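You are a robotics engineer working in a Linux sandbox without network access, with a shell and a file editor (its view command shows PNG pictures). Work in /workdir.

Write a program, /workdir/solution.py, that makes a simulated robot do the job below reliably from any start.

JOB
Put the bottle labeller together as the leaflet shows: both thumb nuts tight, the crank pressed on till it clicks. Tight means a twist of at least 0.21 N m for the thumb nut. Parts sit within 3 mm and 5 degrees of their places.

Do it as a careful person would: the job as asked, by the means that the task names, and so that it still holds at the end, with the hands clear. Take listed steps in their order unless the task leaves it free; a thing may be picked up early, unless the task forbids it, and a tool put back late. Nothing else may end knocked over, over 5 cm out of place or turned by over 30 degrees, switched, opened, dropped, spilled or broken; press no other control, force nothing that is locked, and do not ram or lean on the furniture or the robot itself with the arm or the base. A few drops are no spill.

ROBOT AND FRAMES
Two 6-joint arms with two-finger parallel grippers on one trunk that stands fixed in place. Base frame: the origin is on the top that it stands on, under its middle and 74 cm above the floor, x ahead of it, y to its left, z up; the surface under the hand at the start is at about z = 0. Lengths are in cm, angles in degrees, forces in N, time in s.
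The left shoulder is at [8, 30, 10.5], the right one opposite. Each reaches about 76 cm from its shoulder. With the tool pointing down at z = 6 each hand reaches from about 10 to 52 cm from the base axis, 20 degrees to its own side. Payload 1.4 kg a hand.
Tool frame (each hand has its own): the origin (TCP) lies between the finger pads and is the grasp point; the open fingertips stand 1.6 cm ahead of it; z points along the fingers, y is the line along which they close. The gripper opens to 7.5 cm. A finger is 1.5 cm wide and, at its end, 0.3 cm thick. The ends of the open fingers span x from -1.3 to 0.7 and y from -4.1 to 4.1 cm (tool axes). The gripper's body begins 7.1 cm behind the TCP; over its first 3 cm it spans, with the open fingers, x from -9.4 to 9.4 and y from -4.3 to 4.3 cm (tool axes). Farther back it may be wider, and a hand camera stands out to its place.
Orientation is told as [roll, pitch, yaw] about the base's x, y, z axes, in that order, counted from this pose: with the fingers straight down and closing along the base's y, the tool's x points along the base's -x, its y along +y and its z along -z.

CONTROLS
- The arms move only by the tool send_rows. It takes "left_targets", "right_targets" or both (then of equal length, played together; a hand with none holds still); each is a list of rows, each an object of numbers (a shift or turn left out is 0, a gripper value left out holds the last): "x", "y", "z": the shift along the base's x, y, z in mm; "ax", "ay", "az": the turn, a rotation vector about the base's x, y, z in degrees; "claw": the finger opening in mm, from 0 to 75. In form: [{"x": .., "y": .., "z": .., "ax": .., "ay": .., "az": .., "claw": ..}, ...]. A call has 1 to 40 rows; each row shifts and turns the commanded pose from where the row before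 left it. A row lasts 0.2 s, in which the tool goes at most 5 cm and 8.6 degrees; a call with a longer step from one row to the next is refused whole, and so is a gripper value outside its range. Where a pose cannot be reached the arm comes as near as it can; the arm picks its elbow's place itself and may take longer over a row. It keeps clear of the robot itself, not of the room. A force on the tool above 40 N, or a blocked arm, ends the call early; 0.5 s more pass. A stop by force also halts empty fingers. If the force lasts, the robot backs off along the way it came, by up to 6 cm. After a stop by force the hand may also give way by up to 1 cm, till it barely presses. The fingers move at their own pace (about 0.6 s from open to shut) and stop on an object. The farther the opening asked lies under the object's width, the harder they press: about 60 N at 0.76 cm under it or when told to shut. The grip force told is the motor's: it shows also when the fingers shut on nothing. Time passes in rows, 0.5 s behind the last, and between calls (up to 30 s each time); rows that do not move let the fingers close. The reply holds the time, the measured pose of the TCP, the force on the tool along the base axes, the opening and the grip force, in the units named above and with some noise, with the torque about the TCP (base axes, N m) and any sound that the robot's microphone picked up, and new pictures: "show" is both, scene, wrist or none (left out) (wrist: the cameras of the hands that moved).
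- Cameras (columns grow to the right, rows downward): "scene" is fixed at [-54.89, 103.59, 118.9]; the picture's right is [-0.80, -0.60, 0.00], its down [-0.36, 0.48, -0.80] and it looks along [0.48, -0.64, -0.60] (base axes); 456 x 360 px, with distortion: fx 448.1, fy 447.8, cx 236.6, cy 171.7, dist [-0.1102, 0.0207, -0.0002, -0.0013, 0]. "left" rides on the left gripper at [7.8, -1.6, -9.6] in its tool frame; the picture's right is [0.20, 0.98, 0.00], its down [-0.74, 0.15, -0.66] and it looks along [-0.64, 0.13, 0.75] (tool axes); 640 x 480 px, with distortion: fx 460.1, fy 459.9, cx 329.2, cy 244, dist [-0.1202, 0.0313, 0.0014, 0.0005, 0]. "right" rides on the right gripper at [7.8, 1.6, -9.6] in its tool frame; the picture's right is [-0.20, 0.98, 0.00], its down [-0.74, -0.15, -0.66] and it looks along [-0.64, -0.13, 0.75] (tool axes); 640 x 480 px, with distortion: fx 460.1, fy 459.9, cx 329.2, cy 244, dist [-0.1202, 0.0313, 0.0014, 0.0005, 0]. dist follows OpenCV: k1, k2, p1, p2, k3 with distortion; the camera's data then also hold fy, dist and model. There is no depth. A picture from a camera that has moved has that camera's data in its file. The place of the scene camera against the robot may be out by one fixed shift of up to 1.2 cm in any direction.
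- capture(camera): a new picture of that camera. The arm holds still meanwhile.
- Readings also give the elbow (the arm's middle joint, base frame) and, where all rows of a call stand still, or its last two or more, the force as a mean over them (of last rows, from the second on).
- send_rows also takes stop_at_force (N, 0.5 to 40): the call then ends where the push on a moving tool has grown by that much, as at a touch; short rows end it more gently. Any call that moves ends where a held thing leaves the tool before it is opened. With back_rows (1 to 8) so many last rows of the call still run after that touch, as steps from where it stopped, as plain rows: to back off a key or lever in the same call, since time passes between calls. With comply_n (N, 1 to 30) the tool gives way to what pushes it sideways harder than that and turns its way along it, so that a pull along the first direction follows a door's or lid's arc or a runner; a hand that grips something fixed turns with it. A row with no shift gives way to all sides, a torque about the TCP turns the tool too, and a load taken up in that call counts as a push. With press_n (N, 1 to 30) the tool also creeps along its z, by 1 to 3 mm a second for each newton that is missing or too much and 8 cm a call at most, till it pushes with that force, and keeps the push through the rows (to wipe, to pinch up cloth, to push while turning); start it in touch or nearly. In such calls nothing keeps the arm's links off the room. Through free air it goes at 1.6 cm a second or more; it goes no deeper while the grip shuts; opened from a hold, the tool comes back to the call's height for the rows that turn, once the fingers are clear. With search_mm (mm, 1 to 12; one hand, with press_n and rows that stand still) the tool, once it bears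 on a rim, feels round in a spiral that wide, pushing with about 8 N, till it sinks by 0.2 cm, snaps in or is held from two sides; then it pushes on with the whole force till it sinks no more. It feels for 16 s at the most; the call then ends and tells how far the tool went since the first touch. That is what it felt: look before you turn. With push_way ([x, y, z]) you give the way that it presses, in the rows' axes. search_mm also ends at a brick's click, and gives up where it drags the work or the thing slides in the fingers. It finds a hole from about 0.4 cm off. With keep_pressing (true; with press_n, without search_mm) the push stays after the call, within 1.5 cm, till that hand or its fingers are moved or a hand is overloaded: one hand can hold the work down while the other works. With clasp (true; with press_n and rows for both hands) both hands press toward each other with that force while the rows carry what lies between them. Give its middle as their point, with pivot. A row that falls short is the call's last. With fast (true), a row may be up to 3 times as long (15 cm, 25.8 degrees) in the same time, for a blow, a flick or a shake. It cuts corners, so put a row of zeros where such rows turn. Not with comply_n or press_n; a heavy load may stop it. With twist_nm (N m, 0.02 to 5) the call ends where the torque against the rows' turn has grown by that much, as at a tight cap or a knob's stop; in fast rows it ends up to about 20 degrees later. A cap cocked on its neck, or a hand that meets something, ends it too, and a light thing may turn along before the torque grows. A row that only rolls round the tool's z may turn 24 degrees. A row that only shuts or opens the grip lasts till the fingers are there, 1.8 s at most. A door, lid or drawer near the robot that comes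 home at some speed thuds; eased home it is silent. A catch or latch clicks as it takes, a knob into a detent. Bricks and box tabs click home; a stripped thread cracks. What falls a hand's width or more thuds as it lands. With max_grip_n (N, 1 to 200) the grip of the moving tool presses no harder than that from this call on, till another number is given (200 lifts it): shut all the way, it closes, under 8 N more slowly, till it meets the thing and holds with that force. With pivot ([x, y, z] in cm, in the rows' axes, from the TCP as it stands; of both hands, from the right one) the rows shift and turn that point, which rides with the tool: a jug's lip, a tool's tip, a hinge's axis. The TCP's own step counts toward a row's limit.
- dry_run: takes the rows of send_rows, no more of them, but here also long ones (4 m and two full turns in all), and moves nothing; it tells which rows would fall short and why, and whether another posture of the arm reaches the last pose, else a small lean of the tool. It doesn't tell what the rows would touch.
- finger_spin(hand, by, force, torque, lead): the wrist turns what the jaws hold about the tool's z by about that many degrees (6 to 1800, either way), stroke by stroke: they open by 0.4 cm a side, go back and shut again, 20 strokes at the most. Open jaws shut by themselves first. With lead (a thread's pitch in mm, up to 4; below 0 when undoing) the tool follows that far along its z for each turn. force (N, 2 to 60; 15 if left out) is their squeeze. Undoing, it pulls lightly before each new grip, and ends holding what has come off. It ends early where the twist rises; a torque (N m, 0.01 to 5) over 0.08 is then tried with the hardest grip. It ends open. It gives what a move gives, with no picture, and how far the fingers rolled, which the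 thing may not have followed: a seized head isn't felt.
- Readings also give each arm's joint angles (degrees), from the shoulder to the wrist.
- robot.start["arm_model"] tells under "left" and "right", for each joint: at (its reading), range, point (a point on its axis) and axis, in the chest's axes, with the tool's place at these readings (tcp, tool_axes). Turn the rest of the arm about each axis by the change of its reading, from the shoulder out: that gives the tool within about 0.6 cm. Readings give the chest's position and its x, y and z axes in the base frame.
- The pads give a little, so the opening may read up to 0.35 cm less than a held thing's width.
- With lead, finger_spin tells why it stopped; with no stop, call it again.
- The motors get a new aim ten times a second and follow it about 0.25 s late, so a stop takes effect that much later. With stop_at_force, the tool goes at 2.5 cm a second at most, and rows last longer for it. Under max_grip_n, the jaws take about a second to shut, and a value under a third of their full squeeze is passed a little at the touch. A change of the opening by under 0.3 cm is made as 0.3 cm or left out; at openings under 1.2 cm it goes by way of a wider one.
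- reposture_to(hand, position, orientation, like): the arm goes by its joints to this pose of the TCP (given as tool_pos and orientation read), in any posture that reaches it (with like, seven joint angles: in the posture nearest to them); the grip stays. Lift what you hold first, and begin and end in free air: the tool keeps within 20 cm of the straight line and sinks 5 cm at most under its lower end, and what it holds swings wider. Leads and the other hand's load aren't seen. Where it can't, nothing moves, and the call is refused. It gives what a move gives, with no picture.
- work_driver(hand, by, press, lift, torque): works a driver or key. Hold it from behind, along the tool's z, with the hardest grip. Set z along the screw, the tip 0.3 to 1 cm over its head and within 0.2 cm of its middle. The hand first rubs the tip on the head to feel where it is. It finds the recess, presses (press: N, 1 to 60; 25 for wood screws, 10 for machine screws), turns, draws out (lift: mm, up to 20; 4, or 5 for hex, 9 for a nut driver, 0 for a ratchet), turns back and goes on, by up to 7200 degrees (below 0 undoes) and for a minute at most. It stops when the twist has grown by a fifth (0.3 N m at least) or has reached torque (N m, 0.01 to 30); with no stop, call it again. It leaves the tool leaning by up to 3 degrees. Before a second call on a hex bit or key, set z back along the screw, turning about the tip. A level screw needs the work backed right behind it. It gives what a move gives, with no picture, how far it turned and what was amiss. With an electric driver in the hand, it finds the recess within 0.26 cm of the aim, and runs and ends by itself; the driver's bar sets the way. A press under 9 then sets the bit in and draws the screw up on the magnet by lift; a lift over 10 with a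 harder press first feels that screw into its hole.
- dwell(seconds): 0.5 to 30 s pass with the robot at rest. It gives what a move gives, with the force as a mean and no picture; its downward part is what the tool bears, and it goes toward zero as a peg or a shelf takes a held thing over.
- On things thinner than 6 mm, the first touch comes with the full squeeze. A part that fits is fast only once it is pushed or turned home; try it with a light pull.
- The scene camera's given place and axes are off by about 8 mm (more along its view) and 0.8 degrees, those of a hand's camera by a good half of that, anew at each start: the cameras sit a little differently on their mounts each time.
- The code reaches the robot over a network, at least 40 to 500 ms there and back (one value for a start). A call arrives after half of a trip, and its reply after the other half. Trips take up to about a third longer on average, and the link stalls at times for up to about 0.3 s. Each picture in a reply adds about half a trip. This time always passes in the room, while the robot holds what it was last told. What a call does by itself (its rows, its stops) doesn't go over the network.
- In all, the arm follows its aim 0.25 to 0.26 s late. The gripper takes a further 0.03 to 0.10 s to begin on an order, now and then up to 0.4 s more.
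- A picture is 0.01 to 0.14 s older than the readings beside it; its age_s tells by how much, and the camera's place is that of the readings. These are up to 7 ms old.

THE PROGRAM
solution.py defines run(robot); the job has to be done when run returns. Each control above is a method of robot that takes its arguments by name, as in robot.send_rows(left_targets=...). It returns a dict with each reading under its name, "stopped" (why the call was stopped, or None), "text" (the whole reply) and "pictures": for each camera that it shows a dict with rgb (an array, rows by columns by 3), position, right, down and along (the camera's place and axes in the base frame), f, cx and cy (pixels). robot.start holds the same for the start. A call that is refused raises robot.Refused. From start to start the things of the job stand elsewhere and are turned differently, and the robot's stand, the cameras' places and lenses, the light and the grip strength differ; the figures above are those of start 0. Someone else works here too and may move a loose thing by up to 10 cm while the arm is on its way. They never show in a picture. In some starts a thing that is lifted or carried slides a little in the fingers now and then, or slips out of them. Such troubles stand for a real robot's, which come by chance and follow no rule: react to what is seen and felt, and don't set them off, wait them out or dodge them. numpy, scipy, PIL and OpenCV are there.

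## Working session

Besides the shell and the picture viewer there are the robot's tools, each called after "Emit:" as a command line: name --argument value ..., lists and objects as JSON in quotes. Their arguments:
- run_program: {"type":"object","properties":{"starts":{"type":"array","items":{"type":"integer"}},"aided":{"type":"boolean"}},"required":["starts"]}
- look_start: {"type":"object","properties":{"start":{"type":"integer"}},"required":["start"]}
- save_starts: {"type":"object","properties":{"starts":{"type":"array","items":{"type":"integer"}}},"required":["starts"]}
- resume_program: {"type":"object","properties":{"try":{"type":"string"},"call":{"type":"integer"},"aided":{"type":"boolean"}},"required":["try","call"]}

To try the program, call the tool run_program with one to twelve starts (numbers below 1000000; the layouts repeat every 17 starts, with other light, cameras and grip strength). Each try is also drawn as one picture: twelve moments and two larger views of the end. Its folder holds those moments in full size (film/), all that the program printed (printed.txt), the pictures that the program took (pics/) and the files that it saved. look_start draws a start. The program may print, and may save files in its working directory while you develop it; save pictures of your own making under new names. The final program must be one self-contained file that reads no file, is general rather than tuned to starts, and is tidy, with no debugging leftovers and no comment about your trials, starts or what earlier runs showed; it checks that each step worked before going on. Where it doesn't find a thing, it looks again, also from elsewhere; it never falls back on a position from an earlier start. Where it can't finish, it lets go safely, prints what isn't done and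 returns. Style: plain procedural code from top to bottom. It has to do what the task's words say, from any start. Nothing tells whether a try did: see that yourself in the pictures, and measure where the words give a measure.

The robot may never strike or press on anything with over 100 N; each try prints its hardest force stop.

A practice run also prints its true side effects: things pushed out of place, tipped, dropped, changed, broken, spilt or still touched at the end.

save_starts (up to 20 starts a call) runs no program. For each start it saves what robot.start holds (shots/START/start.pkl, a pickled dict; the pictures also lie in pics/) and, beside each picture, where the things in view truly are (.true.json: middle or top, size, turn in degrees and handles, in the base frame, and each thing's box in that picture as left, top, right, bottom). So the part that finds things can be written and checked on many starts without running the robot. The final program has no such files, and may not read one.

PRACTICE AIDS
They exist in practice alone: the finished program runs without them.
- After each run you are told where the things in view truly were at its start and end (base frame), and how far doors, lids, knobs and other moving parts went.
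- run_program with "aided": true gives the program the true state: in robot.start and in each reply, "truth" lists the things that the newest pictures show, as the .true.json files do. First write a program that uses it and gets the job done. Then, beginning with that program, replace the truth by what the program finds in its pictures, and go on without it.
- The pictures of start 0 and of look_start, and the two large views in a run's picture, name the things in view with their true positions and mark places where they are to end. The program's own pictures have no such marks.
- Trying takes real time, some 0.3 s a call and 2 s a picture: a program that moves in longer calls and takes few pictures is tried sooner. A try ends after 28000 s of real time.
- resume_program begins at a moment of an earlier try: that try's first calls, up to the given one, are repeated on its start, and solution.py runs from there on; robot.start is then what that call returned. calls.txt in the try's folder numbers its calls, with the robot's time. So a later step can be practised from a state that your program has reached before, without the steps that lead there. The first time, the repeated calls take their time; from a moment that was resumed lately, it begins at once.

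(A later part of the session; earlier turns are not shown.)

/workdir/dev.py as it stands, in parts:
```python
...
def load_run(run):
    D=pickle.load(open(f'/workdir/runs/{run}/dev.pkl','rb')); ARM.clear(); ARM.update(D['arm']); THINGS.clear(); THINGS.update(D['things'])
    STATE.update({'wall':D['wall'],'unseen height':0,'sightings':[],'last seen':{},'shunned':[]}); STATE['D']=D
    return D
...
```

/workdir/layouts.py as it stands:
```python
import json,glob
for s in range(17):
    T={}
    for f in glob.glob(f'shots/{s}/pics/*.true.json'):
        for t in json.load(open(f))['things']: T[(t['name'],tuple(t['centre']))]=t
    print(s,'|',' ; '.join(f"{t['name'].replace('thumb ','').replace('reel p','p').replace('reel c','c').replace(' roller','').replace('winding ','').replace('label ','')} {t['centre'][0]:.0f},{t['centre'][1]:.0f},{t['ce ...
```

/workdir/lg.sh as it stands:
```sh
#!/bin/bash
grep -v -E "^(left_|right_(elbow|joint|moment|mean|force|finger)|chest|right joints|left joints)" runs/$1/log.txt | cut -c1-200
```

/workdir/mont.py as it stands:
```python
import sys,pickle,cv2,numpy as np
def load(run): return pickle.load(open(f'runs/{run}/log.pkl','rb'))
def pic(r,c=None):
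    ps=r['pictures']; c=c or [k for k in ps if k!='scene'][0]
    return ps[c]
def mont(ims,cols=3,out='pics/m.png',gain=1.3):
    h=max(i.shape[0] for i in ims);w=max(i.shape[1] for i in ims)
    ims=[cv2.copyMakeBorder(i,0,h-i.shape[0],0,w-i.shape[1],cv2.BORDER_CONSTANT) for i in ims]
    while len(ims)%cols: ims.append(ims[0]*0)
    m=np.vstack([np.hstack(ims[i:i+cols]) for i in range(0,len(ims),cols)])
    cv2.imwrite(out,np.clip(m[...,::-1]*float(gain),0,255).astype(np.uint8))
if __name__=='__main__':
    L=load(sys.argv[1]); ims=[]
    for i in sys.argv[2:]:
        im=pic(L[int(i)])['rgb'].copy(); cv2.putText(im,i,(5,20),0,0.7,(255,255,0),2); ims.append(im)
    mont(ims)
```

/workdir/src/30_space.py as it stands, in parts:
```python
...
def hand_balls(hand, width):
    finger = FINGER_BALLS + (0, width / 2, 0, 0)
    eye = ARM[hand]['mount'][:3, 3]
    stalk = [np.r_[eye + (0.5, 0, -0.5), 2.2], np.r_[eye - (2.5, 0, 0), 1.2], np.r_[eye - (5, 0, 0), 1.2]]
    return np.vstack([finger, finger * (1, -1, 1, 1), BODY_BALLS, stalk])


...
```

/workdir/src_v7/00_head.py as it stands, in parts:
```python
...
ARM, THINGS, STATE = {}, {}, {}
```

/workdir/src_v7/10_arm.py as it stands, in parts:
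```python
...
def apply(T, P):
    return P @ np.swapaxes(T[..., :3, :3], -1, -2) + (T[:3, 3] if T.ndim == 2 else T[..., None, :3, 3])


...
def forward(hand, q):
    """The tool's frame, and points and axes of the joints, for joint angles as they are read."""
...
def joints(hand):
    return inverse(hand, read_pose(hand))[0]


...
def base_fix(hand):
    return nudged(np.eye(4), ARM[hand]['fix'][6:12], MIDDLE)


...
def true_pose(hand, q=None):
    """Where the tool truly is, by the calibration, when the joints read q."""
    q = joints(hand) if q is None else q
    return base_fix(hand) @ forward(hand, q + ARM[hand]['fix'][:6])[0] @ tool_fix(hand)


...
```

View /workdir/runs/021_start612/film.png

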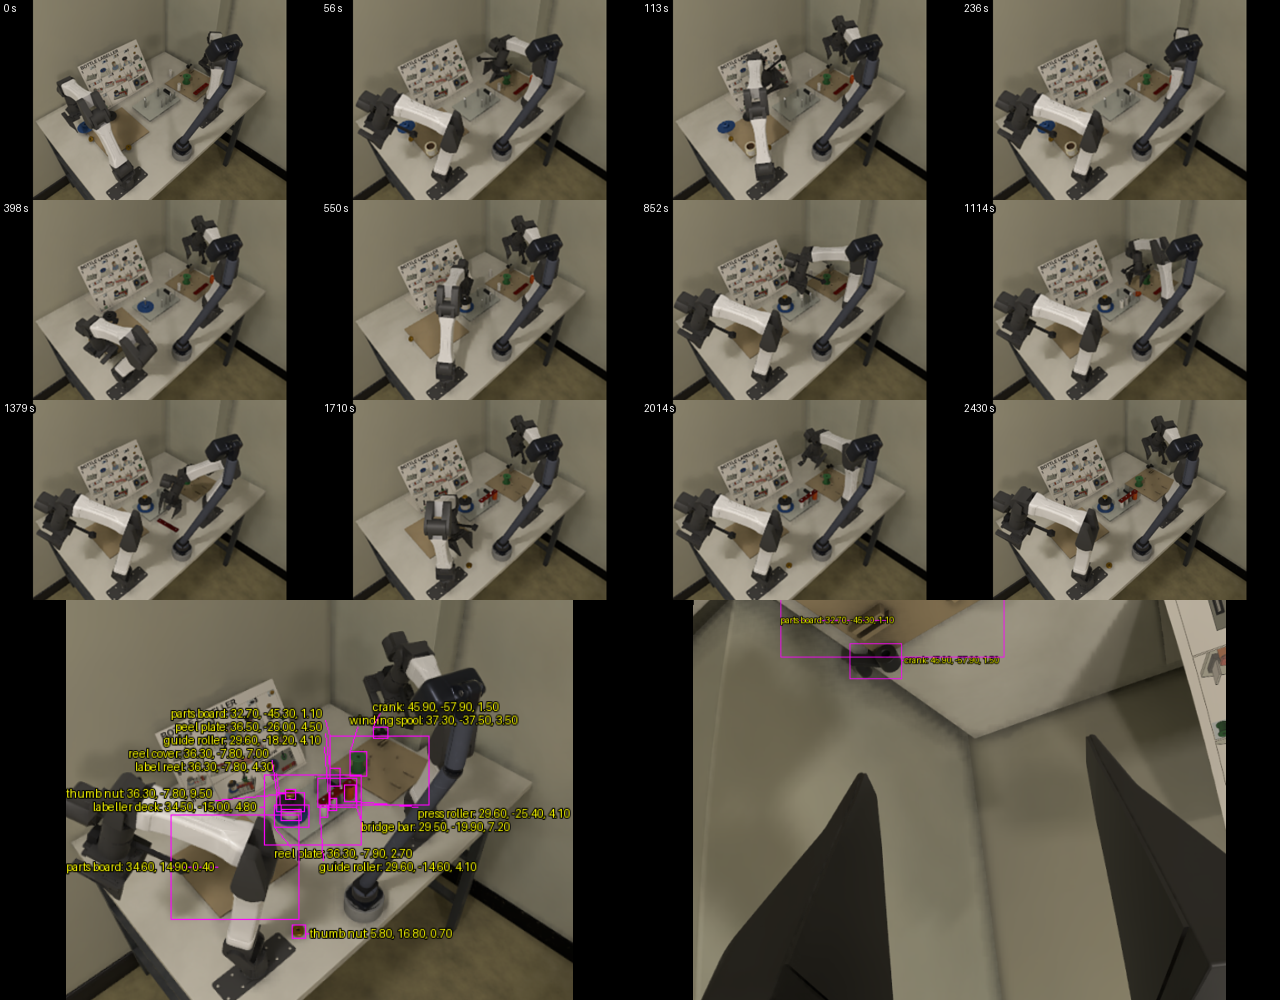

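```bash
cd /workdir && python t38.py 021_start612 right 1053 1054 1056 1064 1070 1076 1082 1088 1090 1095 1097 1103 1109; grep -l "leant" runs/*/log.txt; grep -c "leant" runs/0{14,15,16,17,18,19,20,21}*/log.txt | grep -v ":0"
```

```text
wall -68.14841960770607
1053 send_rows q [-48.  13.  89.  82. -31.  67.] aim [-50.  15.  89.  82. -32.  66.] tcp [ 35.2 -44.6  18.1] z [ 0.37  0.4  -0.84] F [1.6, 2.2, -0.3] {}
    links [[11.5, -36.0, 36.2], [28.5, -54.6, 36.8], [28.1, -54.2, 29.4]] cam [ 35.4 -42.6  29.7]
1054 send_rows q [-48.  13.  89.  82. -31.  67.] aim [-50.  15.  89.  82. -32.  66.] tcp [ 35.2 -44.6  18.1] z [ 0.37  0.4  -0.84] F [1.4, 2.3, 0.0] {}
    links [[11.5, -36.0, 36.2], [28.5, -54.6, 36.8], [28.1, -54.2, 29.5]] cam [ 35.4 -42.7  29.7]
1056 send_rows q [-46.  14.  86.  79. -36.  85.] aim [-46.  14.  86.  79. -36.  85.] tcp [ 38.8 -45.1  20.1] z [ 0.45  0.4  -0.79] F [0.8, -1.0, 0.8] {}
    links [[11.9, -36.0, 36.1], [29.5, -53.9, 37.8], [29.6, -54.1, 30.4]] cam [ 39.4 -44.6  31.9]
1064 send_rows q [-46.  16.  90.  79. -43.  87.] aim [-46.  16.  90.  79. -43.  87.] tcp [ 39.  -43.8  19.2] z [ 0.47  0.52 -0.71] F [0.0, 0.6, 1.0] {}
    links [[12.4, -36.6, 35.9], [29.9, -54.6, 35.1], [29.5, -54.2, 27.7]] cam [ 39.7 -45.5  30.9]
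1070 send_rows q [-45.  17.  84.  84. -43.  89.] aim [-45.  17.  84.  84. -43.  89.] tcp [ 39.6 -43.7  21.2] z [ 0.45  0.53 -0.72] F [1.4, -0.7, 0.3] {}
    links [[12.8, -36.8, 35.8], [30.6, -54.6, 37.2], [30.1, -54.1, 29.8]] cam [ 40.4 -45.5  32.9]
1076 send_rows q [-45.  17.  84.  84. -44.  88.] aim [-45.  17.  84.  84. -44.  88.] tcp [ 39.6 -43.6  21.5] z [ 0.47  0.54 -0.7 ] F [-0.1, -0.1, -0.4] {}
    links [[12.7, -36.8, 35.8], [30.5, -54.6, 37.1], [30.0, -54.2, 29.8]] cam [ 40.2 -45.5  33.2]
1082 send_rows q [-52.  11.  89.  78. -29.  95.] aim [-52.  11.  89.  78. -29.  95.] tcp [ 35.8 -49.6  19.2] z [ 0.44  0.27 -0.86] F [0.1, 0.2, -0.8] {'motors room': 2.9}
    links [[10.3, -35.5, 36.4], [25.6, -55.4, 38.3], [25.9, -55.7, 30.9]] cam [ 38.  -49.3  30.9]
1088 send_rows q [-52.  10.  86.  76. -11.  77.] aim [-49.  13.  86.  64. -11.  77.] tcp [ 32.5 -52.2  17.4] z [ 0.26  0.03 -0.97] F [-6.6, 2.9, 0.2] {'motors room': 2.9}
    links [[10.1, -35.3, 36.5], [25.5, -55.0, 39.7], [26.1, -55.7, 32.4]] cam [ 35.6 -47.2  27.7]
1090 send_rows q [-51.  13.  81.  87.  -4.  89.] aim [-51.  13.  81.  87.  -4.  89.] tcp [ 30.5 -52.1  17.6] z [ 0.08  0.06 -0.99] F [-1.3, 1.6, -0.8] {'motors room': 3.2}
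    links [[10.8, -36.1, 36.3], [26.3, -55.5, 40.8], [26.3, -55.5, 33.4]] cam [ 36.4 -48.7  27.2]
1095 send_rows q [-51.  11.  84.  80.  -6. 104.] aim [-51.  10.  81.  70.  -6. 105.] tcp [ 32.5 -54.   17.4] z [ 0.16  0.01 -0.99] F [-1.7, 1.7, -0.1] {'motors room': 3.2}
    links [[10.4, -35.5, 36.4], [26.0, -55.0, 40.3], [26.3, -55.5, 32.9]] cam [ 38.4 -51.8  27.4]
1097 send_rows q [-51.  11.  83.  82.  -2. 105.] aim [-51.  11.  83.  82.  -2. 105.] tcp [ 31.7 -53.9  17.2] z [ 0.1  -0.01 -1.  ] F [-0.6, -0.9, -0.3] {'motors room': 3.6}
    links [[10.5, -35.5, 36.4], [26.2, -54.8, 40.5], [26.5, -55.1, 33.2]] cam [ 38.2 -51.6  26.8]
1103 send_rows q [-50.  12.  78.  85.  -2. 105.] aim [-50.  12.  78.  85.  -2. 105.] tcp [ 32.1 -54.2  19.3] z [ 0.11 -0.04 -0.99] F [0.7, 0.9, 0.0] {'motors room': 3.7}
    links [[10.7, -35.7, 36.3], [26.3, -54.6, 42.5], [26.8, -55.1, 35.1]] cam [ 38.5 -51.7  28.9]
1109 send_rows q [-48.  11.  80.  81.  -5. 103.] aim [-48.  11.  80.  81.  -5. 103.] tcp [ 34.  -53.2  19.6] z [ 0.19 -0.04 -0.98] F [0.9, 0.3, 0.4] {}
    links [[10.6, -35.2, 36.4], [26.9, -53.5, 42.3], [27.6, -54.3, 35.0]] cam [ 39.5 -50.1  29.6]
runs/020_start516/log.txt
runs/021_start612/log.txt
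runs/020_start516/log.txt:8
runs/021_start612/log.txt:14grep: runs/018*/log.txt: No such file or directory
```

```bash
cd /workdir; cat runs/021_start612/printed.txt | tail -20
```

```text
no grasp was found for the thumb nut 2
no grasp was found for the thumb nut 2
no grasp was found for the thumb nut 2
no grasp was found for the thumb nut 2
FAILED thumb nut 2
the right hand was stopped on its way
the right hand was stopped on its way
the right hand was stopped on its way
the right hand was stopped on its way
the right hand was stopped on its way
the right hand was stopped on its way
FAILED winding spool
the right hand was stopped on its way
the right hand was stopped on its way
the right hand was stopped on its way
the right hand was stopped on its way
the right hand was stopped on its way
FAILED crank
The labeller is put together.
real 1816 s, cpu 385 s, 297 MB, 1121 calls, 236 pics
```

```bash
cd /workdir && ./lg.sh 021_start612 | grep -E " (found|locate) " | head -18 | cut -c1-150; ./lg.sh 020_start516 | grep -E "leant" | cut -c1-260; python - <<'E'
import pickle,glob
for f in sorted(glob.glob('/workdir/runs/0[12]*/dev.pkl')):
    if int(f.split('/')[-2][:3])<14: continue
    try: D=pickle.load(open(f,'rb'))
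    except Exception as e: continue
    n=int(f.split('/')[-2].split('start')[1]); print(f.split('/')[-2], n%17, round(D['wall'],1), end=' | ')
E
```

```text
  57    139 found reel plate score=0.67 at=[48.12 25.83 1.84]
  57    139 found label reel score=0.70 at=[24.71 24.99 3.17]
  57    139 found reel cover score=0.73 at=[45.02 11.88 1.82]
  57    139 found thumb nut 1 score=0.63 at=[38.44 28.45 1.23]
  57    139 found press roller score=0.69 at=[24.06 -55.68 3.14]
  57    139 found bridge bar score=0.64 at=[23.86 -44.09 1.93]
  57    139 found thumb nut 2 score=0.60 at=[20.67 17.30 0.93]
  57    139 found peel plate score=0.66 at=[41.05 -54.11 3.52]
  57    139 found winding spool score=0.68 at=[35.66 -43.04 3.41]
  57    139 found crank score=0.35 at=[31.37 -62.95 1.52]
  57    139 found guide roller 1 score=0.65 at=[33.92 -33.84 3.49]
  57    139 found guide roller 2 score=0.56 at=[48.66 -41.07 2.61]
  65    198 locate crank score=0.14 moved=[-3.7 -13.3 -3.5 -2.2 6.7 7.0] pic27
 100    310 locate reel plate score=0.71 moved=[1.1 -0.0 0.3 0.4 -0.5 -0.1] pic41
 151    387 locate reel plate score=0.70 moved=[-0.0 0.1 -1.5 0.9 1.3 0.0] pic47
 157    407 locate label reel score=0.67 moved=[-0.5 0.0 1.1 -0.1 -0.1 -0.0] pic50
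 209    490 locate label reel score=0.69 moved=[-0.4 -0.7 0.7 1.4 0.9 0.0] pic56
 216    510 locate reel cover score=0.67 moved=[-0.2 2.0 2.1 -0.8 -0.2 0.0] pic59
 639 ! {'the right forearm leant on something, up to 10 N': ''}
 640 ! {'the right forearm leant on something, up to 13 N': ''}
 660 ! {'the right forearm leant on something, up to 6 N': ''}
 661 ! {'the right forearm leant on something, up to 15 N': ''}
 662 ! {'the right forearm leant on something, up to 21 N': ''}
 663 ! {'stopped': 'stopped in row 9 (right hand): the arm was blocked (forearm on something outside); the commanded pose is now the measured one', 'the right forearm leant on something, up to 28 N': 
 664 ! {'the right forearm leant on something, up to 7 N': '', 'stops so far': 1}
 665 ! {'the right forearm leant on something, up to 5 N': '', 'stops so far': 1}
014_start102 0 -63.3 | 014_start104 2 -60.0 | 014_start107 5 -65.5 | 014_start109 7 -64.5 | 014_start111 9 -60.0 | 014_start115 13 -65.7 | 015_start115 13 -65.7 | 017_start307 1 -60.6 | 017_start308 2 -60.0 | 017_start309 3 -60.0 | 017_start310 4 -63.8 | 017_start311 5 -65.5 | 017_start312 6 -61.3 | 017_start314 8 -60.0 | 017_start315 9 -60.0 | 017_start316 10 -60.0 | 017_start317 11 -62.4 | 019_start408 0 -63.5 | 019_start411 3 -60.0 | 019_start412 4 -63.8 | 019_start415 7 -64.4 | 019_start417 9 -60.0 | 019_start418 10 -60.0 | 019_start420 12 -60.6 | 019_start422 14 -60.0 | 019_start423 15 -64.5 | 019_start424 16 -60.0 | 020_start510 0 -62.4 | 020_start511 1 -60.6 | 020_start512 2 -60.0 | 020_start515 5 -65.5 | 020_start516 6 -61.3 | 020_start518 8 -60.0 | 020_start521 11 -62.4 | 020_start523 13 -65.6 | 020_start524 14 -60.0 | 020_start526 16 -60.0 | 021_start612 0 -68.1 | 021_start613 1 -60.6 | 021_start615 3 -60.0 | 021_start616 4 -63.8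 | 021_start618 6 -61.3 | 021_start620 8 -60.0 | 021_start621 9 -60.0 | 021_start623 11 -62.4 | 021_start625 13 -65.7 | 021_start626 14 -60.0 | 
```

```bash
cd /workdir && python t38.py 020_start516 right 638 639 640 660 661 662 663 664 665; ./lg.sh 020_start516 | awk '$1>=625 && $1<=668' | grep -v "stops so far" | cut -c1-170; python layouts.py 2>/dev/null | head -40
```

```text
wall -61.31107516740915
638 send_rows q [-35.   5. 153.  32. -68.  81.] aim [-35.   8. 153.  31. -66.  81.] tcp [ 29.8 -26.3   7.8] z [ 0.5   0.8  -0.33] F [-1.7, 1.0, 6.9] {'deck': 0.4, 'right board': 0.1, 'holders': 1.0, 'bridge bar': 0.2, 'table': 0.8, 'motors things': 1.0}
    links [[9.7, -32.5, 36.8], [21.8, -41.0, 16.3], [20.7, -40.2, 9.1]] cam [ 27.7 -32.3  17.5]
639 send_rows q [-35.   5. 152.  32. -67.  81.] aim [-35.   8. 153.  31. -66.  81.] tcp [ 29.8 -26.3   7.7] z [ 0.49  0.8  -0.34] F [-0.9, 1.5, 6.1] {'deck': 0.4, 'right board': 0.1, 'holders': 0.9, 'bridge bar': 0.2, 'table': 0.8, 'motors things': 1.1}
    links [[9.6, -32.5, 36.8], [21.9, -41.0, 16.5], [20.8, -40.3, 9.2]] cam [ 27.7 -32.1  17.5]
640 send_rows q [-34.   6. 152.  32. -68.  81.] aim [-35.   8. 153.  31. -66.  81.] tcp [ 30.  -26.3   7.8] z [ 0.5   0.8  -0.33] F [1.3, 2.4, 5.6] {'deck': 0.2, 'right board': 0.1, 'holders': 0.7, 'bridge bar': 0.2, 'table': 0.7, 'motors things': 1.1}
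    links [[9.8, -32.6, 36.8], [22.0, -41.0, 16.4], [21.0, -40.3, 9.1]] cam [ 27.9 -32.2  17.5]
660 send_rows q [-35.  18. 146.  57. -80.  52.] aim [-35.  21. 146.  59. -81.  48.] tcp [ 29.3 -26.2  11.1] z [ 0.5   0.86 -0.1 ] F [0.0, 1.5, 0.7] {'deck': 1.7, 'right board': 1.3, 'holders': 1.3, 'bridge bar': 1.7, 'table': 2.1, 'motors things': -2.9}
    links [[14.3, -35.7, 35.7], [24.6, -42.9, 13.8], [20.6, -40.1, 8.2]] cam [ 26.5 -34.1  19. ]
661 send_rows q [-35.  18. 146.  57. -80.  52.] aim [-35.  22. 147.  57. -81.  48.] tcp [ 29.3 -26.2  11. ] z [ 0.51  0.86 -0.1 ] F [1.2, 1.9, 2.9] {'deck': 1.7, 'right board': 1.2, 'holders': 1.2, 'bridge bar': 1.6, 'table': 2.0, 'motors things': -2.9}
    links [[14.2, -35.7, 35.7], [24.5, -42.9, 13.8], [20.6, -40.1, 8.2]] cam [ 26.5 -34.1  18.9]
662 send_rows q [-35.  18. 146.  57. -80.  52.] aim [-35.  23. 147.  56. -81.  48.] tcp [ 29.3 -26.2  11. ] z [ 0.51  0.86 -0.1 ] F [0.1, 2.4, 4.9] {'deck': 1.6, 'right board': 1.2, 'holders': 1.2, 'bridge bar': 1.6, 'table': 2.0, 'motors things': -3.0}
    links [[14.3, -35.7, 35.6], [24.5, -42.8, 13.7], [20.6, -40.1, 8.1]] cam [ 26.5 -34.1  18.9]
663 send_rows q [-35.  16. 149.  47. -80.  60.] aim [-35.  16. 149.  47. -80.  60.] tcp [ 29.2 -26.2  10. ] z [ 0.52  0.85 -0.11] F [0.8, -1.5, -0.4] {'deck': 1.2, 'right board': 0.4, 'holders': 1.0, 'bridge bar': 1.0, 'table': 1.1, 'motors things': -3.0}
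    links [[13.7, -35.4, 35.9], [23.5, -42.3, 13.7], [20.2, -40.0, 7.4]] cam [ 26.2 -33.9  18.1]
664 send_rows q [-35.  16. 149.  47. -80.  60.] aim [-35.  16. 149.  47. -80.  60.] tcp [ 29.2 -26.2  10. ] z [ 0.52  0.85 -0.11] F [1.0, -1.0, 0.1] {'deck': 1.9, 'right board': 0.4, 'holders': 0.6, 'bridge bar': 1.0, 'table': 1.1, 'motors things': -3.0}
    links [[13.7, -35.4, 35.8], [23.5, -42.3, 13.6], [20.2, -40.0, 7.4]] cam [ 26.1 -33.9  18.1]
665 send_rows q [-35.   5. 147.  61. -80.  60.] aim [-35.   5. 146.  60. -80.  61.] tcp [ 28.9 -26.   14.4] z [ 0.52  0.85 -0.11] F [-0.1, 0.8, -0.8] {'holders': 3.9, 'motors things': 1.2}
    links [[9.7, -32.6, 36.8], [23.3, -42.1, 17.8], [20.0, -39.8, 11.6]] cam [ 26.  -33.8  22.3]
 625   1147 lower  height=5.98 sag=0.12 miss=[0.4 -0.4 -59.8 0.9 -0.8 -0.1] force=[-0.10 0.30 0.40]
 626   1148 lower  height=5.38 sag=0.12 miss=[0.2 0.3 -53.8 0.9 -0.7 -0.0] force=[0.50 0.50 0.00]
 627   1149 lower  height=4.70 sag=0.03 miss=[-0.9 0.8 -47.0 1.0 -0.4 0.1] force=[0.40 1.00 0.70]
 628   1150 lower  height=4.20 sag=0.14 miss=[0.3 0.1 -42.0 0.9 -0.6 -0.0] force=[0.30 0.60 0.30]
 629   1151 lower  height=3.69 sag=0.22 miss=[-1.5 0.8 -36.9 0.8 -0.2 0.2] force=[0.00 0.20 1.50]
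 630   1152 lower  height=3.38 sag=0.51 miss=[-1.9 -0.6 -33.8 -0.1 0.1 0.2] force=[0.30 0.20 2.20]
 631   1152 lower  height=3.13 sag=0.56 miss=[-2.4 -0.2 -31.3 -0.3 0.4 0.5] force=[0.90 1.00 -0.20]
 632   1154 lower  height=2.48 sag=0.50 miss=[-2.8 -0.6 -24.8 -0.2 0.4 0.2] force=[0.20 0.70 1.10]
 633   1155 lower  height=1.89 sag=0.51 miss=[-2.6 -0.5 -18.9 -0.3 0.2 0.4] force=[0.70 0.60 2.20]
 634   1156 lower  height=1.62 sag=0.55 miss=[-3.9 0.4 -16.2 -0.2 0.7 0.6] force=[1.30 -0.20 2.00]
 635   1156 lower  height=1.60 sag=0.82 miss=[-4.0 0.5 -16.0 -0.4 0.7 0.6] force=[-1.40 0.00 6.10]
 636   1160 wiggle  radius=0.25 went=[1.1 0.3 1.7 1.2 -0.6 -0.5] force=[2.60 3.90 3.50]
 637   1161 lower  height=1.75 sag=1.26 miss=[-5.5 0.3 -17.5 -1.5 1.5 0.9] force=[-3.20 0.10 9.50]
 638   1165 wiggle  radius=0.30 went=[1.1 -0.3 0.6 0.1 -1.4 -0.0] force=[-1.70 1.00 6.90]
 639 ! {'the right forearm leant on something, up to 10 N': ''}
 639   1169 wiggle  radius=0.45 went=[0.2 -0.5 -1.0 -0.8 -0.0 0.3] force=[-0.90 1.50 6.10]
 640 ! {'the right forearm leant on something, up to 13 N': ''}
 640   1173 wiggle  radius=0.60 went=[2.2 -0.2 0.4 0.4 -0.2 0.0] force=[1.30 2.40 5.60]
 641   1178 wiggle  radius=0.45 went=[-1.4 0.0 -1.4 -0.8 0.1 0.2] force=[-0.50 1.90 5.10]
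 647   1186 load press roller share=0.31 count=128 all=[0.31 0.21 0.21 0.21 0.36 0.34 0.27 0.28] moved=[-0.5 0.1 -0.1 0.0 0.4 0.1] pic140
 647   1186 deck deck share=0.66 count=425 moved=[0.2 -2.5 -1.4 0.1 0.2 -0.4] pic140
 650   1188 load press roller share=0.40 count=135 all=[0.30 0.21 0.22 0.19 0.40 0.32 0.28 0.31] moved=[-2.1 -0.2 -12.1 -0.0 -16.6 -0.0] pic141
 650   1188 deck deck share=0.68 count=421 moved=[0.3 -2.3 -1.2 0.1 0.3 -0.4] pic141
 650   1188 over  miss=[6.3 10.3 -10.8 14.7 -8.6 -0.1]
 651   1190 over  miss=[1.4 3.0 -7.7 7.1 -4.6 -0.2]
 652   1190 over  miss=[1.3 -0.2 -4.1 3.5 -2.1 -0.1]
 653   1191 over  miss=[1.7 -1.6 -2.5 1.4 -1.4 -0.2]
 654   1192 over  miss=[-0.4 -0.6 -3.0 0.8 -0.4 -0.5]
 655   1193 over  miss=[-0.6 0.1 -2.5 0.3 0.1 0.1]
 657   1194 lower  height=6.28 sag=0.11 miss=[-0.1 0.0 -62.8 0.1 0.1 -0.0] force=[-0.90 1.30 -0.10]
 658   1196 lower  height=6.03 sag=0.16 miss=[-0.5 0.1 -60.3 0.1 0.1 0.0] force=[0.70 0.10 0.40]
 659   1196 lower  height=5.71 sag=0.14 miss=[-0.7 -0.3 -57.1 0.2 0.2 -0.2] force=[0.80 0.90 0.50]
 660 ! {'the right forearm leant on something, up to 6 N': ''}
 660   1197 lower  height=5.23 sag=0.26 miss=[-1.2 0.4 -52.3 0.1 0.1 -0.1] force=[0.00 1.50 0.70]
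 661 ! {'the right forearm leant on something, up to 15 N': ''}
 661   1198 lower  height=5.19 sag=0.82 miss=[-1.1 0.6 -51.9 0.2 0.2 -0.1] force=[1.20 1.90 2.90]
 662 ! {'the right forearm leant on something, up to 21 N': ''}
 662   1199 lower  height=5.15 sag=1.08 miss=[-1.1 0.3 -51.5 0.1 0.1 -0.1] force=[0.10 2.40 4.90]
 663 ! {'stopped': 'stopped in row 9 (right hand): the arm was blocked (forearm on something outside); the commanded pose is now the measured one', 'the right forearm lea
 663   1202 trouble  text=the right hand was stopped | stopped in row 9 (right hand): the arm was blocked (forearm on something outside); the commanded pose is now the me
 667   1208 mount press roller real=928.53
0 | crank 46,-58,1.5 T94 y-98 ; guide 34,-34,3.3 ; guide 48,-41,2.5 ; reel 25,25,3.1 ; press 24,-55,3.3 ; cover 45,12,1.9 ; plate 48,26,1.8 T8 y-165 ; nut 39,28,1.2 T48 y111 ; spool 35,-43,3.5
1 | crank 39,-44,1.8 T90 y-130 ; guide 18,-54,1.1 T90 y-80 ; guide 36,-32,3.3 ; reel 25,24,3.1 ; press 27,-54,3.3 ; cover 42,11,1.9 ; plate 40,24,1.9 ; nut 28,8,1.5 ; spool 48,-54,3.5
2 | crank 33,-53,1.8 T90 y-145 ; guide 26,-55,3.3 ; guide 32,-34,3.3 ; press 50,-45,1.5 T90 y88 ; plate 47,26,1.9 T9 y-145 ; nut 26,10,1.5 ; nut 36,25,1.5 ; spool 33,-45,3.5
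3 | crank 32,-40,1.8 T90 y-179 ; guide 34,-29,2.5 T44 y111 ; guide 46,-55,3.3 ; reel 25,18,3.1 ; press 38,-55,3.3 ; cover 43,6,1.9 ; plate 42,28,1.9 T9 y-16 ; nut 23,4,1.5 ; nut 28,3,1.5 ; spool 49,-38,3.2 T12 y39
4 | crank 45,-34,1.8 T90 y59 ; guide 41,-29,2.0 T64 y-123 ; reel 28,26,3.1 ; press 42,-41,3.3 ; cover 34,7,1.9 ; plate 47,27,1.8 T8 y167 ; nut 21,8,1.5 ; nut 28,16,1.5 ; spool 26,-56,3.5
5 | crank 43,-52,1.8 T86 y-9 ; green roll-on bottle 54,15,-23.2 ; orange ball cup 45,24,-26.2 ; press 31,-52,3.3 ; purple ball cup 45,15,-26.2 ; purple roll-on bottle 54,24,-23.2 ; cover 20,5,1.5 T16 y-10 ; plate 42,23,1.8 T8 y-45 ; nut 26,23,0.8 T11 y0 ; spool 37,-41,3.5
6 | crank 36,-52,1.8 T90 y65 ; guide 27,-42,3.3 ; guide 48,-40,2.5 ; reel 21,26,3.1 ; press 33,-38,3.3 ; cover 39,8,1.9 ; plate 42,20,1.9 ; nut 21,5,1.5 ; nut 30,6,1.5 ; spool 41,-37,3.5
7 | crank 36,-44,1.8 T90 y60 ; guide 26,-54,3.3 ; guide 31,-29,2.0 T64 y-143 ; reel 22,8,3.1 ; press 36,-60,1.6 T91 y0 ; cover 22,24,1.9 ; plate 39,28,1.9 ; nut 29,11,1.5 ; nut 33,6,1.5 ; spool 42,-38,3.5
8 | crank 43,-41,1.8 T90 y133 ; guide 25,-54,3.3 ; guide 36,-29,2.4 T49 y9 ; reel 26,26,3.1 ; press 17,-50,1.5 T90 y-84 ; cover 42,12,1.9 ; plate 37,26,1.9 ; nut 27,17,1.5 ; nut 29,12,1.5 ; spool 49,-50,3.3 T14 y180
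9 | crank 40,-31,1.4 T90 y-6 ; guide 29,-38,3.3 ; guide 51,-41,1.1 T90 y-89 ; reel 22,20,3.1 ; press 37,-51,3.3 ; cover 41,9,1.9 ; plate 40,26,1.8 T8 y-129 ; nut 28,13,1.5 ; nut 31,8,1.5 ; spool 40,-38,3.5
10 | crank 38,-50,1.8 T90 y-48 ; guide 17,-42,1.1 T90 y-89 ; guide 28,-29,2.1 T61 y-7 ; reel 23,13,3.1 ; press 31,-51,3.3 ; cover 46,6,1.9 ; plate 39,23,1.9 ; nut 26,1,1.2 T48 y44 ; nut 34,0,1.1 T46 y-70 ; spool 49,-36,3.2 T13 y40
11 | crank 45,-49,1.5 T90 y9 ; guide 31,-52,3.3 ; guide 48,-55,1.1 T90 y96 ; press 29,-58,3.3 ; cover 41,-1,1.9 ; plate 22,11,1.9 ; nut 29,-1,1.5 ; spool 42,-38,3.5
12 | crank 41,-42,1.8 T90 y-139 ; guide 33,-38,3.3 ; guide 36,-58,2.5 ; reel 22,23,2.8 T13 y94 ; press 30,-52,3.3 ; cover 44,12,1.9 ; plate 42,25,1.9 ; nut 21,7,0.7 ; nut 32,6,1.5 ; spool 41,-33,3.5
13 | crank 35,-55,1.8 T90 y-49 ; guide 22,-34,1.1 T90 y-177 ; guide 44,-55,3.3 ; reel 34,22,2.9 T14 y8 ; press 23,-60,3.3 ; cover 37,-1,1.9 ; plate 46,22,1.8 T9 y174 ; nut 24,8,1.5 ; nut 47,9,1.5 ; spool 39,-38,3.5
14 | crank 34,-45,1.8 T90 y170 ; guide 27,-56,3.3 ; guide 34,-55,3.3 ; reel 25,25,3.1 ; press 46,-50,3.3 ; cover 36,8,1.9 ; plate 43,20,1.9 ; nut 28,11,1.5 ; nut 48,10,0.7 ; spool 44,-41,3.5
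15 | crank 26,-55,1.5 T89 y-94 ; guide 37,-34,3.3 ; guide 37,-44,3.3 ; reel 24,3,3.1 ; press 43,-60,1.5 T90 y-16 ; cover 36,5,1.9 ; plate 40,26,1.8 T8 y135 ; nut 20,14,1.5 ; nut 21,26,0.8 T11 y-119 ; spool 44,-36,3.5
16 | crank 38,-42,1.8 T90 y-171 ; guide 30,-44,3.3 ; guide 37,-36,3.3 ; reel 26,27,3.1 ; press 36,-54,3.3 ; plate 42,24,1.9 ; nut 21,4,1.1 T42 y-159 ; nut 27,2,1.2 T49 y170 ; spool 25,-56,3.5
```

```bash
cd /workdir && cat > t74.py <<'E'
from dev import *
import glob,collections
R=collections.defaultdict(list)
for f in sorted(glob.glob('/workdir/runs/0[12]*/dev.pkl')):
    run=f.split('/')[-2]
    if int(run[:3])<14: continue
    try: D=load_run(run)
    except Exception as e: continue
    n=int(run.split('start')[1]); Q=[];N=[]
    for l in D['log']:
        if 'right_tool_pos' in l['reply']: STATE['reply']=l['reply']; Q.append(joints('right')); N.append(l['n'])
    Q=np.array(Q); _,links,axes=forward('right',Q); k=apply(base_fix('right'),links[:,3]); m=apply(base_fix('right'),links[:,4]-6*axes[:,4])
    balls=hand_balls('right',4); P=apply(true_pose('right',Q),balls[:,:3]); y=np.where(P[...,0]>28,P[...,1]-balls[:,3],0).min(1)
    ky=np.where(k[:,0]>24,k[:,1],0); my=np.where(m[:,0]>24,m[:,1],0)
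    R[n%17].append('%s w%.1f k%.1f(x%.0f #%d) m%.1f h%.1f'%(run,D['wall'],ky.min(),k[ky.argmin(),0],N[ky.argmin()],my.min(),y.min()))
for k in sorted(R): print(k,' | '.join(R[k]))
E
python t74.py
```

```text
0 014_start102 w-63.3 k-53.3(x39 #587) m-56.8 h-62.4 | 019_start408 w-63.5 k-54.2(x40 #895) m-58.1 h-62.3 | 020_start510 w-62.4 k-50.4(x39 #934) m-54.9 h-62.7 | 021_start612 w-68.1 k-56.2(x25 #89) m-61.4 h-63.6
1 017_start307 w-60.6 k-50.9(x30 #492) m-55.2 h-59.9 | 020_start511 w-60.6 k-48.8(x40 #771) m-52.7 h-60.0 | 021_start613 w-60.6 k-50.5(x32 #1281) m-54.0 h-60.0
2 014_start104 w-60.0 k-50.6(x33 #681) m-53.0 h-58.2 | 017_start308 w-60.0 k-49.2(x37 #969) m-52.3 h-58.3 | 020_start512 w-60.0 k-48.7(x35 #999) m-52.2 h-58.2
3 017_start309 w-60.0 k-48.0(x37 #670) m-51.0 h-52.7 | 019_start411 w-60.0 k-49.4(x41 #753) m-53.1 h-59.6 | 021_start615 w-60.0 k-49.2(x41 #1267) m-52.8 h-59.2
4 017_start310 w-63.8 k-53.8(x31 #487) m-57.2 h-61.8 | 019_start412 w-63.8 k-54.0(x41 #792) m-57.9 h-61.8 | 021_start616 w-63.8 k-54.4(x25 #744) m-57.8 h-61.9
5 014_start107 w-65.5 k-54.1(x31 #487) m-58.7 h-64.3 | 017_start311 w-65.5 k-54.3(x32 #493) m-59.0 h-64.6 | 020_start515 w-65.5 k-54.2(x38 #728) m-59.2 h-65.3
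6 017_start312 w-61.3 k-49.4(x41 #436) m-53.4 h-59.8 | 020_start516 w-61.3 k-50.5(x32 #821) m-54.2 h-61.3 | 021_start618 w-61.3 k-50.4(x25 #606) m-54.1 h-59.7
7 014_start109 w-64.5 k-55.0(x33 #960) m-58.9 h-63.3 | 019_start415 w-64.4 k-53.2(x39 #934) m-59.0 h-63.0
8 017_start314 w-60.0 k-48.8(x43 #949) m-54.3 h-58.9 | 020_start518 w-60.0 k-50.2(x25 #713) m-54.2 h-59.6 | 021_start620 w-60.0 k-49.8(x41 #870) m-53.9 h-59.6
9 014_start111 w-60.0 k-49.6(x45 #2489) m-52.1 h-54.3 | 017_start315 w-60.0 k-39.8(x35 #22) m-44.7 h-48.4 | 019_start417 w-60.0 k-49.7(x41 #815) m-53.1 h-59.5 | 021_start621 w-60.0 k-49.8(x40 #1355) m-53.9 h-60.2
10 017_start316 w-60.0 k-48.4(x24 #487) m-52.0 h-56.8 | 019_start418 w-60.0 k-50.0(x45 #1059) m-53.3 h-59.6
11 017_start317 w-62.4 k-54.6(x33 #1151) m-55.8 h-61.5 | 020_start521 w-62.4 k-51.9(x34 #809) m-55.9 h-61.4 | 021_start623 w-62.4 k-54.0(x33 #1191) m-56.4 h-61.6
12 019_start420 w-60.6 k-51.0(x29 #549) m-55.7 h-59.7
13 014_start115 w-65.7 k-55.4(x43 #1006) m-59.7 h-65.2 | 015_start115 w-65.7 k-20.6(x36 #314) m-39.0 h-44.5 | 020_start523 w-65.6 k-56.2(x37 #678) m-59.7 h-65.2 | 021_start625 w-65.7 k-55.6(x43 #1158) m-59.8 h-65.4
14 019_start422 w-60.0 k-49.2(x41 #834) m-53.0 h-59.7 | 020_start524 w-60.0 k-49.8(x42 #927) m-53.0 h-59.7 | 021_start626 w-60.0 k-48.7(x43 #505) m-52.6 h-59.3
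15 019_start423 w-64.5 k-53.5(x41 #908) m-57.1 h-63.3
16 019_start424 w-60.0 k-49.9(x39 #419) m-52.1 h-58.8 | 020_start526 w-60.0 k-49.9(x41 #295) m-52.1 h-58.9
```

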